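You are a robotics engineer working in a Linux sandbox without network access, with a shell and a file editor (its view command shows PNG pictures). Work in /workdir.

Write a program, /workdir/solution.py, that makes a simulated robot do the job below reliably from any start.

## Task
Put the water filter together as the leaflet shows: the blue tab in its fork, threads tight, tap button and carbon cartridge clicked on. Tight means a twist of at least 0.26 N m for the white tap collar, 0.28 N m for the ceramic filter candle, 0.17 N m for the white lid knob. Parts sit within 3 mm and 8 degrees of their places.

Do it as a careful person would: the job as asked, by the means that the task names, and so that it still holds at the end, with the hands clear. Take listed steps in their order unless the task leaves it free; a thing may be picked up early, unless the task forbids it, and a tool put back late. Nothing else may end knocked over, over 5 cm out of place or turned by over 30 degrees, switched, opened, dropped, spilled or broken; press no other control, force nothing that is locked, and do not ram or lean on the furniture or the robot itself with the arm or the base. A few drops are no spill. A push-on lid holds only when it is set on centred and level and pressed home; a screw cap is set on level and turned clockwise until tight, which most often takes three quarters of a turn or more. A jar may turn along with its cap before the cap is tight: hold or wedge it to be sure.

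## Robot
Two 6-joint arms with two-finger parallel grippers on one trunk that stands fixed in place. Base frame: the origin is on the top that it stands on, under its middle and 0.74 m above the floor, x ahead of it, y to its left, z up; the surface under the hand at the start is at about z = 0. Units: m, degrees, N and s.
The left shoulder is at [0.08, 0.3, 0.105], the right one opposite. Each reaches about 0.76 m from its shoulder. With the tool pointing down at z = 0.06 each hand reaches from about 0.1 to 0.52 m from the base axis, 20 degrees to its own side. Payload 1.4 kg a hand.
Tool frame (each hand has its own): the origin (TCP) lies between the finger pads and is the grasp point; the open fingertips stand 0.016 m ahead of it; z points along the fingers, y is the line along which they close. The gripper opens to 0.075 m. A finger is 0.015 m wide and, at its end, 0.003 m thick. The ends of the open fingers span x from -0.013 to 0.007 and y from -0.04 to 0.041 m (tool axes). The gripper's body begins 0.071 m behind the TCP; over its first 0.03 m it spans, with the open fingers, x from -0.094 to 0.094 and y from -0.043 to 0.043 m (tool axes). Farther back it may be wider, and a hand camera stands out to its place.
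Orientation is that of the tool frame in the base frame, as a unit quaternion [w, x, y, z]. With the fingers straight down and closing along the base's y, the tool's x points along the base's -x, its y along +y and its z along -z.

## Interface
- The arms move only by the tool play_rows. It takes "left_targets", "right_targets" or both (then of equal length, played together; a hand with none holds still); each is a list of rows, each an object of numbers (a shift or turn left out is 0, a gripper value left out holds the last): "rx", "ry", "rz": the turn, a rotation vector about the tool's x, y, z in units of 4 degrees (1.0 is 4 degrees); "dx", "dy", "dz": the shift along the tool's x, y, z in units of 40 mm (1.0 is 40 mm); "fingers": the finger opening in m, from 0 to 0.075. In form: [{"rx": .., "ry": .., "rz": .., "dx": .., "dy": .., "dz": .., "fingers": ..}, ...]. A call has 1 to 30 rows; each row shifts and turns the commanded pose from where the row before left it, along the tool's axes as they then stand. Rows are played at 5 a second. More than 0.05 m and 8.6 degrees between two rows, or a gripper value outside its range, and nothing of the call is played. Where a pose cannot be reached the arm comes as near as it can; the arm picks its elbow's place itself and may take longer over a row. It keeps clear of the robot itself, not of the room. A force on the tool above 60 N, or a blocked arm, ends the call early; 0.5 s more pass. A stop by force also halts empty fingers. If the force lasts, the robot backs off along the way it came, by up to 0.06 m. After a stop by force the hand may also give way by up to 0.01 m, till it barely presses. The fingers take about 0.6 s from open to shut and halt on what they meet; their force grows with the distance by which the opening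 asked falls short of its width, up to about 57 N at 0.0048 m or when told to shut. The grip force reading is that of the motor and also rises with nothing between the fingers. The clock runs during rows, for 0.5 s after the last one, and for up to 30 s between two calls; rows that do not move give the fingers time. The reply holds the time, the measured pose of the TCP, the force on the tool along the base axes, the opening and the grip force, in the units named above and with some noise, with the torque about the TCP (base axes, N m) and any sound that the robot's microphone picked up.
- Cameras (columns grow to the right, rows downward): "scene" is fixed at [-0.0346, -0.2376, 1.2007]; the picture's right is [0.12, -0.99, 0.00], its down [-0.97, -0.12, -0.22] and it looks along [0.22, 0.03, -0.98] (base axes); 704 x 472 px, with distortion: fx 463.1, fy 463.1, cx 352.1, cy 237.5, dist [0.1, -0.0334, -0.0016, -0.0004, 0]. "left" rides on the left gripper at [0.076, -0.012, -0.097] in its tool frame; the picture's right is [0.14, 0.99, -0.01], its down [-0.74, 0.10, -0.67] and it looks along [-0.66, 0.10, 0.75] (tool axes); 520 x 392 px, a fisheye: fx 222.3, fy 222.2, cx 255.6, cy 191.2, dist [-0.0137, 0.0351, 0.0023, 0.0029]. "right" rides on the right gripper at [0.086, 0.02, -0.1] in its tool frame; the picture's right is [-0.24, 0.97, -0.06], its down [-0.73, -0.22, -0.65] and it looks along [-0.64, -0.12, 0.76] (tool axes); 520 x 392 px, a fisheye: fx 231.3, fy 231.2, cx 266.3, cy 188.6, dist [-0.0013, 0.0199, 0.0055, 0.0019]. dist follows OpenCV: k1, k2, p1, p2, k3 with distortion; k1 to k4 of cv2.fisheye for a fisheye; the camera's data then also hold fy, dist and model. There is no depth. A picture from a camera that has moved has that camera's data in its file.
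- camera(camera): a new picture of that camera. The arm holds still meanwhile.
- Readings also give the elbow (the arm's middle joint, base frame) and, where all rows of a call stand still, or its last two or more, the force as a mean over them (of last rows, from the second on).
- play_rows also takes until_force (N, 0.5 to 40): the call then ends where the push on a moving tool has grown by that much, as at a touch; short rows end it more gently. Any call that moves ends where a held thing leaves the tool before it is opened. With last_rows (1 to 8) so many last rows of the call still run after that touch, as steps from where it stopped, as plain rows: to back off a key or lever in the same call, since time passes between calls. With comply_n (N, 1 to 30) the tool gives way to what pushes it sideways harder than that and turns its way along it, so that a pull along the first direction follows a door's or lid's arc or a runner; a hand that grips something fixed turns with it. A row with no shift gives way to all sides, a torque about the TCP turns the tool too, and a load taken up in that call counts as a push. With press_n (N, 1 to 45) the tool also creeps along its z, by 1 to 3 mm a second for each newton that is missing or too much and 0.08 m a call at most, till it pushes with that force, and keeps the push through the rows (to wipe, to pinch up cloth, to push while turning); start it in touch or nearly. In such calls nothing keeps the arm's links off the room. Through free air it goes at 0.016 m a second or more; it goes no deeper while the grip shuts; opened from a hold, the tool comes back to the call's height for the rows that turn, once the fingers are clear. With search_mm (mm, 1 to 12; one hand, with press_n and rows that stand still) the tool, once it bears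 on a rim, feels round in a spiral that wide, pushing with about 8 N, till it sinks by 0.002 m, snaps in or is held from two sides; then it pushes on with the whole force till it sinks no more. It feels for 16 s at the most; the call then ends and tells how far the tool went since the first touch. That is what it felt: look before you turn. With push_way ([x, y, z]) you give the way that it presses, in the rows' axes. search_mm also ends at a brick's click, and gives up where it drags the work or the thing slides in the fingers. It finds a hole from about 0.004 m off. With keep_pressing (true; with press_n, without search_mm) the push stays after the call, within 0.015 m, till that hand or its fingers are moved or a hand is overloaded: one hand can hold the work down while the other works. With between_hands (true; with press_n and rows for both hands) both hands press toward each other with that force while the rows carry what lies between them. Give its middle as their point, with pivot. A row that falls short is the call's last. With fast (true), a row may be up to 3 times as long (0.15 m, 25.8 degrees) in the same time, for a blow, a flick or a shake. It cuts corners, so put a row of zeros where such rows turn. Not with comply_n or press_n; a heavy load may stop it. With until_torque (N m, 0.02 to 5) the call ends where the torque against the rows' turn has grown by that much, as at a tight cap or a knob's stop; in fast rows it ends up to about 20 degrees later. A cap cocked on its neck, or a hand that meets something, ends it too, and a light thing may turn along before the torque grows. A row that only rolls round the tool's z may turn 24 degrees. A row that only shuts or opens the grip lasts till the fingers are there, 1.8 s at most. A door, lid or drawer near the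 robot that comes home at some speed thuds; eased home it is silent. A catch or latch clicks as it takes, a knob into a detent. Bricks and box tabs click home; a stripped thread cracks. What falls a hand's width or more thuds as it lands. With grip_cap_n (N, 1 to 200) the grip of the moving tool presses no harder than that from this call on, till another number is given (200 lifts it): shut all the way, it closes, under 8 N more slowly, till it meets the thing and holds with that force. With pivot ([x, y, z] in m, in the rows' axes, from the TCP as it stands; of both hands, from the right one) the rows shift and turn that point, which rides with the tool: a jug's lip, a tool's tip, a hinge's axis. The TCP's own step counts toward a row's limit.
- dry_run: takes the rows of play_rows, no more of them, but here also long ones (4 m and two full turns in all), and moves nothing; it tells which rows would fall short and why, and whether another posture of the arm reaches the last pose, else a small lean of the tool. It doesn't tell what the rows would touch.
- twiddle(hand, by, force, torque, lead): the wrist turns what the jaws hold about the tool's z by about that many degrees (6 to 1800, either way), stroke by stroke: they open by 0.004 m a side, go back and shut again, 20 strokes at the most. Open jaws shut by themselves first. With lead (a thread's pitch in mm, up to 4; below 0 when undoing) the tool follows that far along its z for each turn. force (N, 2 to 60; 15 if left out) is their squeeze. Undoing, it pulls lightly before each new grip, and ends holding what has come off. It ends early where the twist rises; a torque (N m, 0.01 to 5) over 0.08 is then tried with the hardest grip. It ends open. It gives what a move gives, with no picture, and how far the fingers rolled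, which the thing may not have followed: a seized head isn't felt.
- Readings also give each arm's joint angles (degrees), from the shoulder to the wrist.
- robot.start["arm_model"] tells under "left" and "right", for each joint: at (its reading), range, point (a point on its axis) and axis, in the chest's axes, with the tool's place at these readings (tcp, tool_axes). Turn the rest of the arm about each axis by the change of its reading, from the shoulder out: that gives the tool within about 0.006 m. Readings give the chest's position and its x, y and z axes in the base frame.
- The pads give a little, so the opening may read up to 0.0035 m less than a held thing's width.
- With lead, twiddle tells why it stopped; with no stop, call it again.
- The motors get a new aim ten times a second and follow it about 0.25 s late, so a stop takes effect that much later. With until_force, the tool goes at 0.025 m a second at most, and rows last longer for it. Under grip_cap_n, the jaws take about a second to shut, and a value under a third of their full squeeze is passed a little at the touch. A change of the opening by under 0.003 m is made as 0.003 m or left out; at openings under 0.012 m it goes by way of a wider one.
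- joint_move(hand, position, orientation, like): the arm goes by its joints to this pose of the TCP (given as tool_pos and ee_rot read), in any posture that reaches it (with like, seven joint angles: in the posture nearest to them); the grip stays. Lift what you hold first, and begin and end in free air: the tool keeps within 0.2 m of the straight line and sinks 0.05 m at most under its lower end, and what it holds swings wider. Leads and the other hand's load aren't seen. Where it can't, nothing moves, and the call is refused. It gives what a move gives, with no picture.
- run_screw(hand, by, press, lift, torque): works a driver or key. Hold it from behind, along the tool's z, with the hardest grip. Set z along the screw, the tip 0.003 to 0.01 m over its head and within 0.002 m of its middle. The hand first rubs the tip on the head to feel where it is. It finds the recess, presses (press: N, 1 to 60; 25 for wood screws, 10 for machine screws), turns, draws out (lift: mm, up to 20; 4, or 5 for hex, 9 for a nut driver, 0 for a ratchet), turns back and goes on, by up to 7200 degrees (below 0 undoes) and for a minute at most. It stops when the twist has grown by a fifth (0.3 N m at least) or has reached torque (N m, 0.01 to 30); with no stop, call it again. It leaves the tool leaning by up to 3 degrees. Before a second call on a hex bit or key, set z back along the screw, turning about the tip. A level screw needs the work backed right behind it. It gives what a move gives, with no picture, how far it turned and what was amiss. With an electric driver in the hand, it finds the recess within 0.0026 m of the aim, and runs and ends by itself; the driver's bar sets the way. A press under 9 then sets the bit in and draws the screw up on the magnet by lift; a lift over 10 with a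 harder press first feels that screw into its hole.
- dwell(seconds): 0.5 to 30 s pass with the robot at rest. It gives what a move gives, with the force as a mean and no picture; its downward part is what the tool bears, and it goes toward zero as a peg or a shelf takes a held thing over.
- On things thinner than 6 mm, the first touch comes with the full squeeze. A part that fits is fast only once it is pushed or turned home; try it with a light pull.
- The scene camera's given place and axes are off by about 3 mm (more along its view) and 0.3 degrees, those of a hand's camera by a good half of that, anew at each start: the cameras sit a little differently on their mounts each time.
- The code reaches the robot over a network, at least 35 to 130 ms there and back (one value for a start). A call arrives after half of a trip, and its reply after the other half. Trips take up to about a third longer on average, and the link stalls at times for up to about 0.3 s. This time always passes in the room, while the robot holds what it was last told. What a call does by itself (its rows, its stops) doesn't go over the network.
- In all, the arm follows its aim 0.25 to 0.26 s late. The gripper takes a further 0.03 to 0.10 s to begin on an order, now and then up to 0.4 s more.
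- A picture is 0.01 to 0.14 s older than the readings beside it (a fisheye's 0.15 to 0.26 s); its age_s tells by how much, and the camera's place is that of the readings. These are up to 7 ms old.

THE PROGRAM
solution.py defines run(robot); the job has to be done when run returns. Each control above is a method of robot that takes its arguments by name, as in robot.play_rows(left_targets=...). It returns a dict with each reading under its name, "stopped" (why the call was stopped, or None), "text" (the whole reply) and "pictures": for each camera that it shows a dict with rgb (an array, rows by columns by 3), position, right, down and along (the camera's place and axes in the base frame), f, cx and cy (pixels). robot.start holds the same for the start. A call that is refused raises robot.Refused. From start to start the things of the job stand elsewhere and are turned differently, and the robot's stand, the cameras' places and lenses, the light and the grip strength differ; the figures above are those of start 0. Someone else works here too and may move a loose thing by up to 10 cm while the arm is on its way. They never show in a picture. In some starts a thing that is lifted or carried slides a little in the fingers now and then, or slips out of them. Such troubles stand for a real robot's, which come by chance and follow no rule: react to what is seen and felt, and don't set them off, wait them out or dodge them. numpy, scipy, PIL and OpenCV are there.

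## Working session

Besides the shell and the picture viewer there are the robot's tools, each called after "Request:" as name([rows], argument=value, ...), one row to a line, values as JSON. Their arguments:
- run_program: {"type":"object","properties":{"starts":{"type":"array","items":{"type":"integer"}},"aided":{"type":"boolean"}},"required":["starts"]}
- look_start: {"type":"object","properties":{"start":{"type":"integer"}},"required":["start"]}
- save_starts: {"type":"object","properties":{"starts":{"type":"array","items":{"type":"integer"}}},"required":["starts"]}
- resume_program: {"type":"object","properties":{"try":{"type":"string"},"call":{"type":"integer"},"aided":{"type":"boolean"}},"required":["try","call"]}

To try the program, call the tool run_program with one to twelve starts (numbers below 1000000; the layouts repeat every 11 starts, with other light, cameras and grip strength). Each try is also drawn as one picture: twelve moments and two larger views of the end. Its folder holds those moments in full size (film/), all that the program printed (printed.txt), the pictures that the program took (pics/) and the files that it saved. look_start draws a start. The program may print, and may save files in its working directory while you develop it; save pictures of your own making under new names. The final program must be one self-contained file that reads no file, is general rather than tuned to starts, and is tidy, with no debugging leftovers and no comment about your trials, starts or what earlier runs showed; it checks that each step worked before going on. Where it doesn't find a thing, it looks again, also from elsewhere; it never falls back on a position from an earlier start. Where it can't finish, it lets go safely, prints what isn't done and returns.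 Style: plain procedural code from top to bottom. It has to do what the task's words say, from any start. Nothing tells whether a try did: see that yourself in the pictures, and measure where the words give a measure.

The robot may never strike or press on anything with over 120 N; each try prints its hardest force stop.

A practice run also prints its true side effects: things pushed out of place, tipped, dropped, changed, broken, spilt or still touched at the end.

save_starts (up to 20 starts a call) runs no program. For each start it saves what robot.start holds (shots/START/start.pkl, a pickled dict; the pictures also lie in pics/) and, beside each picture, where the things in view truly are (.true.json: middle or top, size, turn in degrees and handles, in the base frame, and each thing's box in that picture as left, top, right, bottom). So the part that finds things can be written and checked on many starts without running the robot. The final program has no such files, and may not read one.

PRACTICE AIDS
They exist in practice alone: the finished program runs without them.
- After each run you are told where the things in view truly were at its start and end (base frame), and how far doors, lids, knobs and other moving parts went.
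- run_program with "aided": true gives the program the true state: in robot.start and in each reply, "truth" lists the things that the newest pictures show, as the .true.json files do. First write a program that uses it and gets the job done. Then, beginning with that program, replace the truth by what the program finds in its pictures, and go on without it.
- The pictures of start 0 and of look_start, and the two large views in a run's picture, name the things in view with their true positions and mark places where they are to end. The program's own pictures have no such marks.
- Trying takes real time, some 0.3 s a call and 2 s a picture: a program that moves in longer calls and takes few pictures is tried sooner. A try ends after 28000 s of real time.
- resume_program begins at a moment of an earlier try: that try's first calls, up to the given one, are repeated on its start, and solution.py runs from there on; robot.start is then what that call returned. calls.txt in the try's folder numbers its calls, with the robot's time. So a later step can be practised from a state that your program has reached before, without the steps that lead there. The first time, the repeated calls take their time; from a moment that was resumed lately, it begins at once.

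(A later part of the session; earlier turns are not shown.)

```bash
cd /workdir && grep -a -n "STEP 10" runs/026_start6/printed.txt; sed -n '/STEP 10/,$p' runs/026_start6/printed.txt | cut -c1-170 | head -90
```

```text
98:[362|577] === STEP 10 ('candle', 0)
[362|577] === STEP 10 ('candle', 0)
[362|577] next_carry candle [407.5 -12.2 131.2] -> (candle[538. -14.  18.] plan(right w180 t112 24>0 sFalse m22) [ 340.  -362.6   17.9])
[366|583] go_above candle[535. -20.  18.] plan(right w180 t112 24>0 sFalse m22) -> True
[370|589] grip right candle 40 0 -> None F[-1.8 -0.4  0. ] T[0.01, 0.0, 0.02] o35.7 z28.5
[373|596] check_hold view -> fit(0.64 v2.4) slid [ 0.9 -1.1  1.1 -2.4 -1.7  0.1]
[374|599] press right 4 14 -> 15.7 F[-1.1 -0.1  1.8] T[0.06, 0.1, 0.04] o35.7 z27.4
[375|601] press right 4 6 -> 0.1 F[-2.1 -0.2  3.6] T[0.02, 0.11, 0.03] o35.7 z27.3
[375|601] lower right [ 331.4 -306.1   20.6] -> 6.7 F[-2.1 -0.2  3.6] T[0.02, 0.11, 0.03] o35.7 z27.3
[379|605] set_down right [ 340.  -362.6   17.9] 0.0 -> None
[379|605] next_carry candle [407.5 -12.2 131.2] -> (candle[ 365. -359.   18.] plan(right w0 t62 -12>-180 s120.0 m27) None)
[381|612] go_above candle[ 366. -362.   18.] plan(right w0 t62 -12>-180 s120.0 m27) -> True
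[383|617] grip right candle 40 0 -> None F[-0.1  0.1  0.4] T[-0.03, 0.01, 0.03] o36.0 z23.8
[386|622] check_hold view -> fit(0.57 v0.9) slid [-1.4 -0.1 -0.3  0.2  1.  -0. ]
[388|624] check_hold view -> fit(0.61 v0.8) slid [-1.1 -0.2 -0.3  0.1  0.7 -0. ]
[390|625] check_hold view -> fit(0.61 v0.9) slid [-1.1 -0.1 -0.3  0.3  0.7 -0. ]
[392|627] check_hold view -> fit(0.63 v0.8) slid [-1.  -0.1 -0.3  0.2  0.6 -0. ]
[392|627] align plan(right w0 t62 -12>-180 s120.0 m27) [ 22.6  39.1 135.8] 20.3 -> [407.8 -17.9 189.8] off [ 0.4  0.1 22.3] lean 0.1
[393|630] press right 4 14 -> 14.5 F[ 2.4 -0.8  2.6] T[-0.25, 0.12, -0.08] o36.0 z197.6
[394|632] press right 4 6 -> -0.1 F[ 2.1 -0.8  3.5] T[-0.18, 0.04, -0.03] o36.0 z197.7
[394|632] lower right [407.8 -17.9 189.8] -> 7.9 F[ 2.1 -0.8  3.5] T[-0.18, 0.04, -0.03] o36.0 z197.7
[395|636] twist right candle [407.  -12.3 131.5] 120.0 -> False F[-5.1 -2.6  1.9] T[-0.07, -0.08, 0.07] o36.0 z198.0
[397|639] KEPT p10.pkl
[397|639] best_hand fn [32. 36. 40. 44. 48. 52. 56. 60. 64. 68.] (0 20) 34.8 True -> (right 64.0 -180.0 120.0)
[401|648] grip right candle's top 57 -> None F[1.8 0.1 2. ] T[0.02, 0.07, 0.01] o26.4 z227.3
[402|652] twist right candle [406.9 -12.2 131.5] 120.0 -> False F[-4.5 -0.8  5.1] T[-0.24, -0.07, 0.07] o26.4 z226.8
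[407|660] grip right candle's top 57 -> None F[2.2 1.  3. ] T[-0.09, -0.01, -0.03] o26.4 z226.0
[408|664] twist right candle [406.4 -12.5 131.5] 120.0 -> False F[-3.5  1.5  8.3] T[-0.37, 0.24, 0.03] o26.4 z224.5
[413|672] grip right candle's top 57 -> None F[-0.6 -0.1  0.8] T[0.04, 0.02, 0.03] o26.4 z225.8
[414|676] twist right candle [406.  -12.8 131.5] 120.0 -> False F[-4.6  1.   8.1] T[-0.31, 0.2, 0.08] o26.4 z225.1
[419|685] grip right candle's top 57 -> None F[-1.7 -0.5 -0.1] T[0.12, -0.12, 0.02] o26.4 z225.3
[420|689] twist right candle [405.6 -12.2 131.5] 120.0 -> False F[-1.6  0.5  7.4] T[-0.37, 0.11, 0.01] o26.4 z224.2
[425|697] grip right candle's top 57 -> None F[3.1 0.4 3.4] T[-0.11, 0.02, -0.01] o26.4 z224.1
[426|701] twist right candle [405.2 -11.7 131.5] 120.0 -> False F[-2.3  2.3  8.9] T[-0.32, 0.28, 0.06] o26.4 z223.0
[431|709] grip right candle's top 57 -> None F[-0.4 -0.1 -0. ] T[0.12, 0.01, -0.03] o26.7 z223.7
[432|713] twist right candle [405.1 -10.6 131.5] 120.0 -> False F[-0.4 -0.6  5.6] T[-0.35, -0.06, 0.04] o26.7 z221.5
[437|721] grip right candle's top 57 -> None F[4.2 0.1 1.2] T[0.06, 0.12, -0.01] o26.4 z223.6
[438|725] twist right candle [405.4  -9.9 131.5] 120.0 -> False F[ 0.1 -1.8  4.8] T[-0.44, -0.07, 0.07] o26.4 z221.1
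[443|734] grip right candle's top 57 -> None F[ 1.4 -0.7  1.9] T[-0.03, -0.02, -0.03] o26.4 z223.7
[444|737] twist right candle [405.5  -9.5 131.5] 120.0 -> False F[ 0.1 -1.3  4.4] T[-0.41, 0.02, 0.09] o26.4 z222.2
[449|746] grip right candle's top 57 -> None F[-2.7 -0.3 -0.4] T[0.22, -0.08, 0.06] o26.4 z224.3
[450|746]   >> stopped in row 3 (right hand): the torque grew by the amount asked; the commanded pose is now the measured one | stopped in row 3 (right hand)=the torque g
[457|756] twist right candle [407.  -10.6 131.5] 120.0 -> False F[-1.1 -5.2  6.8] T[-0.06, -0.13, 0.4] o26.4 z222.2
[462|762] grip right candle's top 57 -> None F[ 0.3 -1.1  1.7] T[-0.04, -0.11, 0.05] o26.4 z223.3
[463|762]   >> stopped in row 2 (right hand): the torque grew by the amount asked; the commanded pose is now the measured one | stopped in row 2 (right hand)=the torque g
[470|771] twist right candle [406.2  -7.2 131.5] 120.0 -> False F[-0.5 -5.   6.7] T[-0.07, -0.09, 0.33] o26.4 z221.0
[475|778] grip right candle's top 57 -> None F[-3.  -0.5 -0.5] T[0.08, -0.01, 0.05] o26.4 z221.6
candle: the right arm does not reach there
[490|812] survey (candle) -> None missing ['candle']
[490|812] best_hand fn [32. 36. 40. 44. 48. 52. 56. 60. 64. 68.] (0 20) 34.8 True -> (right 56.0 -170.0 110.0)
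[495|824] grip right candle's top 57 -> None F[2.2 0.6 1.9] T[-0.02, -0.01, 0.02] o26.4 z224.6
[496|824]   >> stopped in row 2 (right hand): the torque grew by the amount asked; the commanded pose is now the measured one | stopped in row 2 (right hand)=the torque g
[503|834] twist right candle [398.4  -5.1 131.5] 110.0 -> False F[ 1.  -3.6  6.3] T[0.0, 0.01, 0.32] o26.4 z222.7
[504|834]   >> right hand out of reach, approached as far as the arm can: row 1 (row 1: the arm can't take that pose from this posture; short by 0.0 m and 3.0 degrees)
[508|840] grip right candle's top 57 -> None F[ 1.9 -0.   3. ] T[-0.06, 0.08, -0.02] o26.4 z225.4
[509|840]   >> stopped in row 2 (right hand): the torque grew by the amount asked; the commanded pose is now the measured one | stopped in row 2 (right hand)=the torque g
[516|849] twist right candle [398.   -5.9 131.5] 110.0 -> False F[ 0.9 -3.8  7. ] T[-0.02, 0.06, 0.35] o26.4 z223.5
[517|849]   >> right hand out of reach, approached as far as the arm can: row 1 (row 1: the arm can't take that pose from this posture; short by 0.0 m and 3.0 degrees)
[521|855] grip right candle's top 57 -> None F[ 2.2 -0.3  3.1] T[-0.11, 0.13, 0.02] o26.4 z224.2
[522|855]   >> stopped in row 2 (right hand): the torque grew by the amount asked; the commanded pose is now the measured one | stopped in row 2 (right hand)=the torque g
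[529|864] twist right candle [397.7  -6.2 131.5] 110.0 -> False F[ 0.8 -3.5  6.6] T[-0.04, 0.13, 0.39] o26.4 z222.5
[530|864]   >> right hand out of reach, approached as far as the arm can: row 1 (row 1: the arm can't take that pose from this posture; short by 0.0 m and 3.0 degrees)
[534|870] grip right candle's top 57 -> None F[ 1.  -0.1  1.8] T[-0.07, 0.05, 0.04] o26.4 z225.1
[535|870]   >> stopped in row 2 (right hand): the torque grew by the amount asked; the commanded pose is now the measured one | stopped in row 2 (right hand)=the torque g
[542|880] twist right candle [397.7  -6.3 131.5] 110.0 -> False F[-1.6 -4.3  4.5] T[0.03, -0.14, 0.24] o26.4 z222.8
[543|880]   >> right hand out of reach, approached as far as the arm can: row 1 (row 1: the arm can't take that pose from this posture; short by 0.0 m and 3.0 degrees)
[547|886] grip right candle's top 57 -> None F[-2.  -0.9 -0.2] T[-0.02, 0.08, 0.09] o26.4 z225.0
[548|886]   >> stopped in row 2 (right hand): the torque grew by the amount asked; the commanded pose is now the measured one | stopped in row 2 (right hand)=the torque g
[555|895] twist right candle [397.4  -6.3 131.5] 110.0 -> False F[ 0.6 -2.5  5.3] T[0.0, 0.07, 0.39] o26.4 z223.2
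[556|895]   >> right hand out of reach, approached as far as the arm can: row 1 (row 1: the arm can't take that pose from this posture; short by 0.0 m and 3.0 degrees)
[560|901] grip right candle's top 57 -> None F[ 1.6 -0.4  2.2] T[-0.01, 0.01, 0.03] o26.4 z224.6
[561|901]   >> stopped in row 2 (right hand): the torque grew by the amount asked; the commanded pose is now the measured one | stopped in row 2 (right hand)=the torque g
[568|910] twist right candle [397.7  -5.6 131.5] 110.0 -> False F[ 0.2 -3.7  5.2] T[0.03, -0.07, 0.29] o26.4 z223.0
[573|916] grip right candle's top 57 -> None F[ 2.  -0.1  1.7] T[-0.01, -0.05, 0.03] o26.4 z224.0
[574|916]   >> stopped in row 2 (right hand): the torque grew by the amount asked; the commanded pose is now the measured one | stopped in row 2 (right hand)=the torque g
[581|926] twist right candle [397.9  -5.8 131.5] 110.0 -> False F[ 1.6 -3.8  7.6] T[-0.03, 0.13, 0.37] o26.4 z222.0
[582|926]   >> right hand out of reach, approached as far as the arm can: row 1 (row 1: the arm can't take that pose from this posture; short by 0.0 m and 3.0 degrees)
[586|932] grip right candle's top 57 -> None F[-0.3 -0.2 -0.2] T[0.06, -0.13, 0.03] o26.4 z224.2
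[587|932]   >> stopped in row 2 (right hand): the torque grew by the amount asked; the commanded pose is now the measured one | stopped in row 2 (right hand)=the torque g
[594|941] twist right candle [397.8  -6.2 131.5] 110.0 -> False F[ 1.5 -3.6  8. ] T[-0.03, 0.16, 0.34] o26.4 z222.2
[595|941]   >> right hand out of reach, approached as far as the arm can: row 1 (row 1: the arm can't take that pose from this posture; short by 0.0 m and 4.0 degrees)
[599|948] grip right candle's top 57 -> None F[-2.2 -1.3 -0.2] T[0.03, 0.03, 0.07] o26.4 z223.4
[600|948]   >> stopped in row 2 (right hand): the torque grew by the amount asked; the commanded pose is now the measured one | stopped in row 2 (right hand)=the torque g
[607|957] twist right candle [397.9  -7.1 131.6] 110.0 -> False F[ 0.  -6.   7.7] T[0.06, 0.13, 0.32] o26.4 z222.5
[612|964] grip right candle's top 57 -> None F[-0.3 -0.1  0.4] T[-0.06, 0.08, 0.03] o26.4 z224.3
[613|964]   >> stopped in row 2 (right hand): the torque grew by the amount asked; the commanded pose is now the measured one | stopped in row 2 (right hand)=the torque g
[617|969] twist right candle [398.   -6.4 131.6] 110.0 -> True F[ 3.9 -2.9  6.4] T[-0.04, 0.17, 0.46] o26.4 z223.1
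[621|973] seat_check right candle [ 22.6  39.1 135.8] -> [-0.5  0.8  2.4 -0.6  0.4  0. ]
[621|973] base est [361.   15.5   0.4] -89.9 size 0.966 true [335.   0.  61.] tilt 0 yaw -83.0 [-0.001, 0.124] [(array([399.,  -8., 178.]), 0, 132.0, [0.133, 0.223]), (ar
[621|973] KEPT s11.pkl
[621|973] === STEP 11 ('candle', 1)
```

```bash
cd /workdir && sed -n '/STEP 11/,$p' runs/026_start6/printed.txt | cut -c1-170 | head -60; tail -22 runs/027_start7/printed.txt | cut -c1-170; cut -c1-260 runs/028_start7/printed.txt | head -8
```

```text
[621|973] === STEP 11 ('candle', 1)
[621|973] next_carry candle [361.   59.1 131.6] -> (candle[ 136. -223.   18.] plan(left w0 t118 -24>0 sFalse m21) [380.  417.5  18.5])
[624|988] go_above candle[ 133. -224.   18.] plan(left w0 t118 -24>0 sFalse m21) -> True
[629|996] grip left candle 40 0 -> None F[ 0.9 -2.   1. ] T[-0.02, 0.02, 0.01] o35.7 z28.2
[630|996]   >> stopped in row 3 (left hand): the held thing left the tool; the commanded pose is now the measured one | stopped in row 3 (left hand)=the held thing left t
[633|1006] check_hold view -> None slid [ 0.  0.  0. -0. -0. -0.]
[634|1010] press left 4 17 -> 28.3 F[0.1 0.1 1.3] T[-0.02, 0.0, 0.01] o0.0 z25.3
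[635|1012] press left 4 4 -> 7.3 F[0.1 0.1 1. ] T[-0.03, 0.03, -0.01] o0.0 z18.0
[635|1012] lower left [380.  467.1  23.9] -> -5.9 F[0.1 0.1 1. ] T[-0.03, 0.03, -0.01] o0.0 z18.0
[638|1014] set_down left [380.  417.5  18.5] 0.0 -> None
[638|1014] next_carry candle [361.   59.1 131.6] -> (candle[380. 418.  18.] plan(left w0 t66 -12>110 s120.0 m30) None)
candle: the candle is not where it was seen
[647|1030] survey (candle) -> None missing ['knob']
[647|1030] next_carry candle [355.8  62.6 131.6] -> (candle[ 115. -245.   18.] plan(right w-24 t82 -12>0 sFalse m18) [ 309.9 -350.1   18.5])
[650|1040] go_above candle[ 110. -248.   19.] plan(right w-24 t82 -12>0 sFalse m18) -> True
[653|1046] grip right candle 40 156 -> None F[0.4 0.3 1.5] T[-0.05, -0.02, -0.05] o39.7 z24.6
[656|1051] check_hold view -> None slid [ 0.  0.  0.  0. -0. -0.]
[657|1055] press right 4 16 -> 22.4 F[-0.2  0.1 -0. ] T[-0.01, 0.02, 0.03] o37.8 z26.0
[658|1056] press right 4 5 -> 2.1 F[-1.   0.2  3.5] T[0.01, 0.05, -0.03] o37.5 z23.8
[659|1058] press right 4 4 -> -0.2 F[-0.7  0.8  4.1] T[-0.03, 0.03, -0.03] o37.5 z24.0
[659|1058] lower right [ 348.3 -310.2   20.6] -> 3.4 F[-0.7  0.8  4.1] T[-0.03, 0.03, -0.03] o37.5 z24.0
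[662|1061] set_down right [ 309.9 -350.1   18.5] 0.0 -> None
[662|1061] next_carry candle [355.8  62.6 131.6] -> (candle[ 312. -362.   18.] plan(right w0 t66 0>140 s70.0 m25) None)
[664|1063] go_above candle[ 311. -363.   19.] plan(right w0 t66 0>140 s70.0 m25) -> True
[669|1070] grip right candle 40 0 -> None F[-0.4 -0.1  0. ] T[-0.05, 0.04, 0.01] o36.0 z21.6
[672|1077] check_hold view -> fit(0.69 v1.0) slid [-0.8  0.1  1.   0.2  0.5  0. ]
[674|1078] check_hold view -> fit(0.70 v0.9) slid [-0.7  0.   1.1  0.1  0.5  0. ]
[676|1080] check_hold view -> fit(0.70 v1.0) slid [-0.8  0.1  1.   0.2  0.5  0. ]
[678|1082] check_hold view -> fit(0.69 v1.0) slid [-0.7  0.1  1.1  0.2  0.4  0. ]
[678|1082] align plan(right w0 t66 0>140 s70.0 m25) [-45.2   0.  135.8] 20.3 -> [351.   55.8 187.4] off [-0.4 -0.2 20.7] lean 0.3
[679|1085] press right 4 13 -> 14.2 F[-2.2 -2.9  3. ] T[-0.16, 0.13, -0.06] o36.0 z194.0
[680|1087] press right 4 6 -> 0.0 F[-4.7 -6.2  4.2] T[0.0, 0.04, -0.04] o36.0 z193.9
[680|1087] lower right [351.   55.8 187.4] -> 6.5 F[-4.7 -6.2  4.2] T[0.0, 0.04, -0.04] o36.0 z193.9
[681|1089] twist right candle [352.8  58.2 131.2] 70.0 -> False F[-2.6 -2.8  2. ] T[-0.24, -0.12, 0.06] o36.0 z194.2
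[683|1092] KEPT p11.pkl
[683|1092] best_hand fn [32. 36. 40. 44. 48. 52. 56. 60. 64. 68.] (0 20) 34.8 True -> (right 56.0 -170.0 110.0)
[687|1102] grip right candle's top 57 -> None F[-1.  -0.2  0.5] T[-0.02, 0.12, 0.0] o26.4 z228.7
[688|1106] twist right candle [353.5  58.8 131.3] 110.0 -> False F[-4.  -1.3  6.1] T[-0.26, 0.01, 0.1] o26.4 z226.6
[693|1114] grip right candle's top 57 -> None F[1.3 1.3 3.8] T[-0.13, 0.12, -0.02] o26.4 z228.0
[694|1117] twist right candle [353.6  58.2 131.3] 110.0 -> False F[-2.8 -0.7  7.1] T[-0.33, 0.18, 0.06] o26.4 z225.9
[699|1126] grip right candle's top 57 -> None F[1.6 0.8 5. ] T[-0.15, 0.11, -0.01] o26.4 z227.5
[700|1130] twist right candle [352.7  58.1 131.3] 110.0 -> False F[-4.  -0.3  9.7] T[-0.29, 0.17, 0.1] o26.4 z225.7
[705|1138] grip right candle's top 57 -> None F[-0.4 -2.5  5. ] T[-0.07, -0.12, -0.06] o26.4 z227.4
[706|1141] twist right candle [351.8  58.8 131.3] 110.0 -> False F[-1.6 -1.7  5.3] T[-0.19, -0.1, 0.06] o26.4 z226.0
[711|1150] grip right candle's top 57 -> None F[ 1.7 -3.   5.8] T[-0.1, 0.1, 0.0] o26.4 z227.5
[712|1153] twist right candle [351.3  60.1 131.3] 110.0 -> False F[-0.6  1.6 10.3] T[-0.33, 0.15, 0.07] o26.4 z225.9
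[717|1162] grip right candle's top 57 -> None F[0.2 1.7 1.2] T[0.12, -0.01, 0.0] o26.7 z225.7
[718|1165] twist right candle [351.5  59.7 131.3] 110.0 -> False F[-1.   0.9  8.7] T[-0.46, 0.02, 0.05] o26.7 z223.0
[723|1173] grip right candle's top 57 -> None F[ 3.2 -1.9  8.9] T[-0.04, -0.05, -0.04] o26.4 z227.2
[724|1178] twist right candle [351.1  59.1 131.3] 110.0 -> False F[-0.6  0.5  7.8] T[-0.13, 0.18, 0.05] o26.4 z225.9
[729|1186] grip right candle's top 57 -> None F[ 0.7 -0.2  3.1] T[0.11, -0.03, 0.0] o26.4 z227.2
[730|1190] twist right candle [350.8  59.3 131.3] 110.0 -> False F[-1.1 -0.7  6.8] T[-0.22, 0.21, 0.04] o26.4 z225.2
[735|1198] grip right candle's top 57 -> None F[ 1.7 -3.7  5.9] T[0.11, 0.01, -0.02] o26.4 z226.9
[736|1202] twist right candle [350.5  59.5 131.4] 110.0 -> False F[-1.9 -0.8  6.9] T[-0.22, -0.15, 0.1] o26.4 z225.6
[741|1210] grip right candle's top 57 -> None F[4.2 3.9 3.5] T[0.05, 0.22, 0.02] o26.7 z224.8
[742|1213] twist right candle [350.2  59.4 131.4] 110.0 -> False F[0.1 0.5 9.2] T[-0.33, -0.06, 0.03] o26.4 z221.6
[747|1222] grip right candle's top 57 -> None F[ 4.  -5.6  9.7] T[0.06, 0.0, -0.04] o26.4 z226.6
[748|1225] twist right candle [348.9  59.2 131.4] 110.0 -> False F[1.8 0.8 7.6] T[-0.47, 0.08, 0.03] o26.4 z225.2
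candle: the fingers missed the candle's top
real 2377 cpu 60 {'play_rows': [229, 1091, 485], 'camera': [96, 70, 0], 'play_rows+load': [60, 112, 117], 'play_rows+press+load': [25, 140, 67], 'play_rows+press': [122, 
[246|410] check_hold view -> fit(0.69 v1.0) slid [-1.8  0.1 -0.  -0.1  2.1  0. ]
[248|411] check_hold view -> fit(0.68 v1.1) slid [-2.  -0.   0.  -0.2  2.2  0. ]
[248|411] align plan(left w0 t62 12>150 s120.0 m30) [ 22.6  39.1 138. ] 18.2 -> [415.7 162.6 189.9] off [ 0.1 -0.6 17.8] lean 0.2
[249|414] press left 4 11 -> 7.5 F[-0.1 -2.   2.3] T[-0.05, 0.08, -0.01] o36.1 z200.3
[250|417] press left 4 8 -> 0.0 F[-1.  -1.8  4. ] T[-0.09, 0.12, 0.01] o36.1 z200.2
[250|417] lower left [415.7 162.6 189.9] -> 10.3 F[-1.  -1.8  4. ] T[-0.09, 0.12, 0.01] o36.1 z200.2
[251|417]   >> the left tool went since the first touch: [-0.0012, -0.0006, 0.0] | the left tool went since the first touch=[-0.0012, -0.0006, 0.0]
[251|434] press left 4 search_mm=3 -> -0.0 F[-0.8 -0.7  3.9] T[0.0, -0.05, 0.0] o36.1 z200.2
[252|436] press left 4 8 -> 0.6 F[-0.4  0.1  4.2] T[-0.01, 0.07, -0.01] o36.1 z199.6
[252|436] lower left [415.7 162.6 189.9] -> 9.7 F[-0.4  0.1  4.2] T[-0.01, 0.07, -0.01] o36.1 z199.6
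[256|439] check_hold view -> fit(0.70 v1.0) slid [-2.   0.   0.  -0.1  2.2  0. ]
[258|440] check_hold view -> fit(0.69 v1.0) slid [-1.7  0.2 -0.  -0.   2.1  0. ]
[260|442] check_hold view -> fit(0.70 v1.1) slid [-2.1  0.1 -0.  -0.1  2.3  0. ]
[262|443] check_hold view -> fit(0.70 v1.1) slid [-2.2  0.   0.  -0.1  2.5  0. ]
[264|445] check_hold view -> fit(0.69 v1.1) slid [-1.9  0.1 -0.  -0.2  2.1  0. ]
[265|446] align plan(left w0 t62 12>150 s120.0 m30) [ 22.6  39.1 138. ] 18.2 -> [415.7 162.6 190. ] off [-0.6 -0.7 18.3] lean 0.1
[266|449] press left 4 12 -> 10.2 F[-1.4 -1.1  2.3] T[-0.17, -0.03, -0.03] o36.1 z198.1
[267|451] press left 4 7 -> 0.8 F[-3.5 -1.5  5.3] T[-0.26, 0.34, 0.01] o36.1 z197.3
[267|451] lower left [415.7 162.6 190. ] -> 7.3 F[-3.5 -1.5  5.3] T[-0.26, 0.34, 0.01] o36.1 z197.3
[268|455] twist left candle [420.7 167.1 132.7] 120.0 -> False F[ 0.  -1.8  4.7] T[0.38, 0.31, 0.06] o36.1 z197.7
[270|458] KEPT p4.pkl
real 579 cpu 69 {'play_rows': [64, 88, 181], 'camera': [77, 45, 0], 'play_rows+load': [80, 116, 143], 'play_rows+press+load': [45, 260, 128], 'play_rows+press': [4, 3, 6]
[271|458] start [] deck [(array([393., 185., 130.]), 0, -106.0, [0.108, 0.152])] F[ 0.5 -1.   0.6] T[0.0, 0.01, -0.01] o49.0 z225.5
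[271|458] best_hand fn (20 28 36 44 52) (0 20) 6 False -> (left 36 90.0 0.0)
[278|472] press left 5 8 -> 3.9 F[-1.2  0.1  5.8] T[0.01, 0.06, -0.03] o0.0 z247.1
[279|474] press left 5 6 -> -0.2 F[-4.2  0.8  6.5] T[-0.02, 0.0, 0.01] o0.0 z247.3
[279|474] lower left [422.4 164.7 239.1] 5 -> 8.2 F[-4.2  0.8  6.5] T[-0.02, 0.0, 0.01] o0.0 z247.3
[281|475] F6 r9.5 n10 at [ 3.4 -2.6  0.5] [] deck [(array([391., 184., 130.]), 0, -106.0, [0.108, 0.152])] F[ 4.  -1.3  2.7] T[-0.01, -0.06, 0.02] o0.0 z247.8
[283|477] F6 r9.5 n10 at [13.9 -4.  -0.3] [] deck [(array([396., 183., 133.]), 2, -106.0, [0.108, 0.159])] F[-5.7  2.  11.2] T[-0.07, 0.0, -0.02] o0.0 z247.1
[285|479] F6 r9.5 n10 at [ 2.5 -1.4  0.6] [] deck [(array([391., 185., 130.]), 0, -105.0, [0.108, 0.152])] F[ 3.5 -1.9  3.6] T[-0.01, -0.08, 0.04] o0.0 z247.7
```

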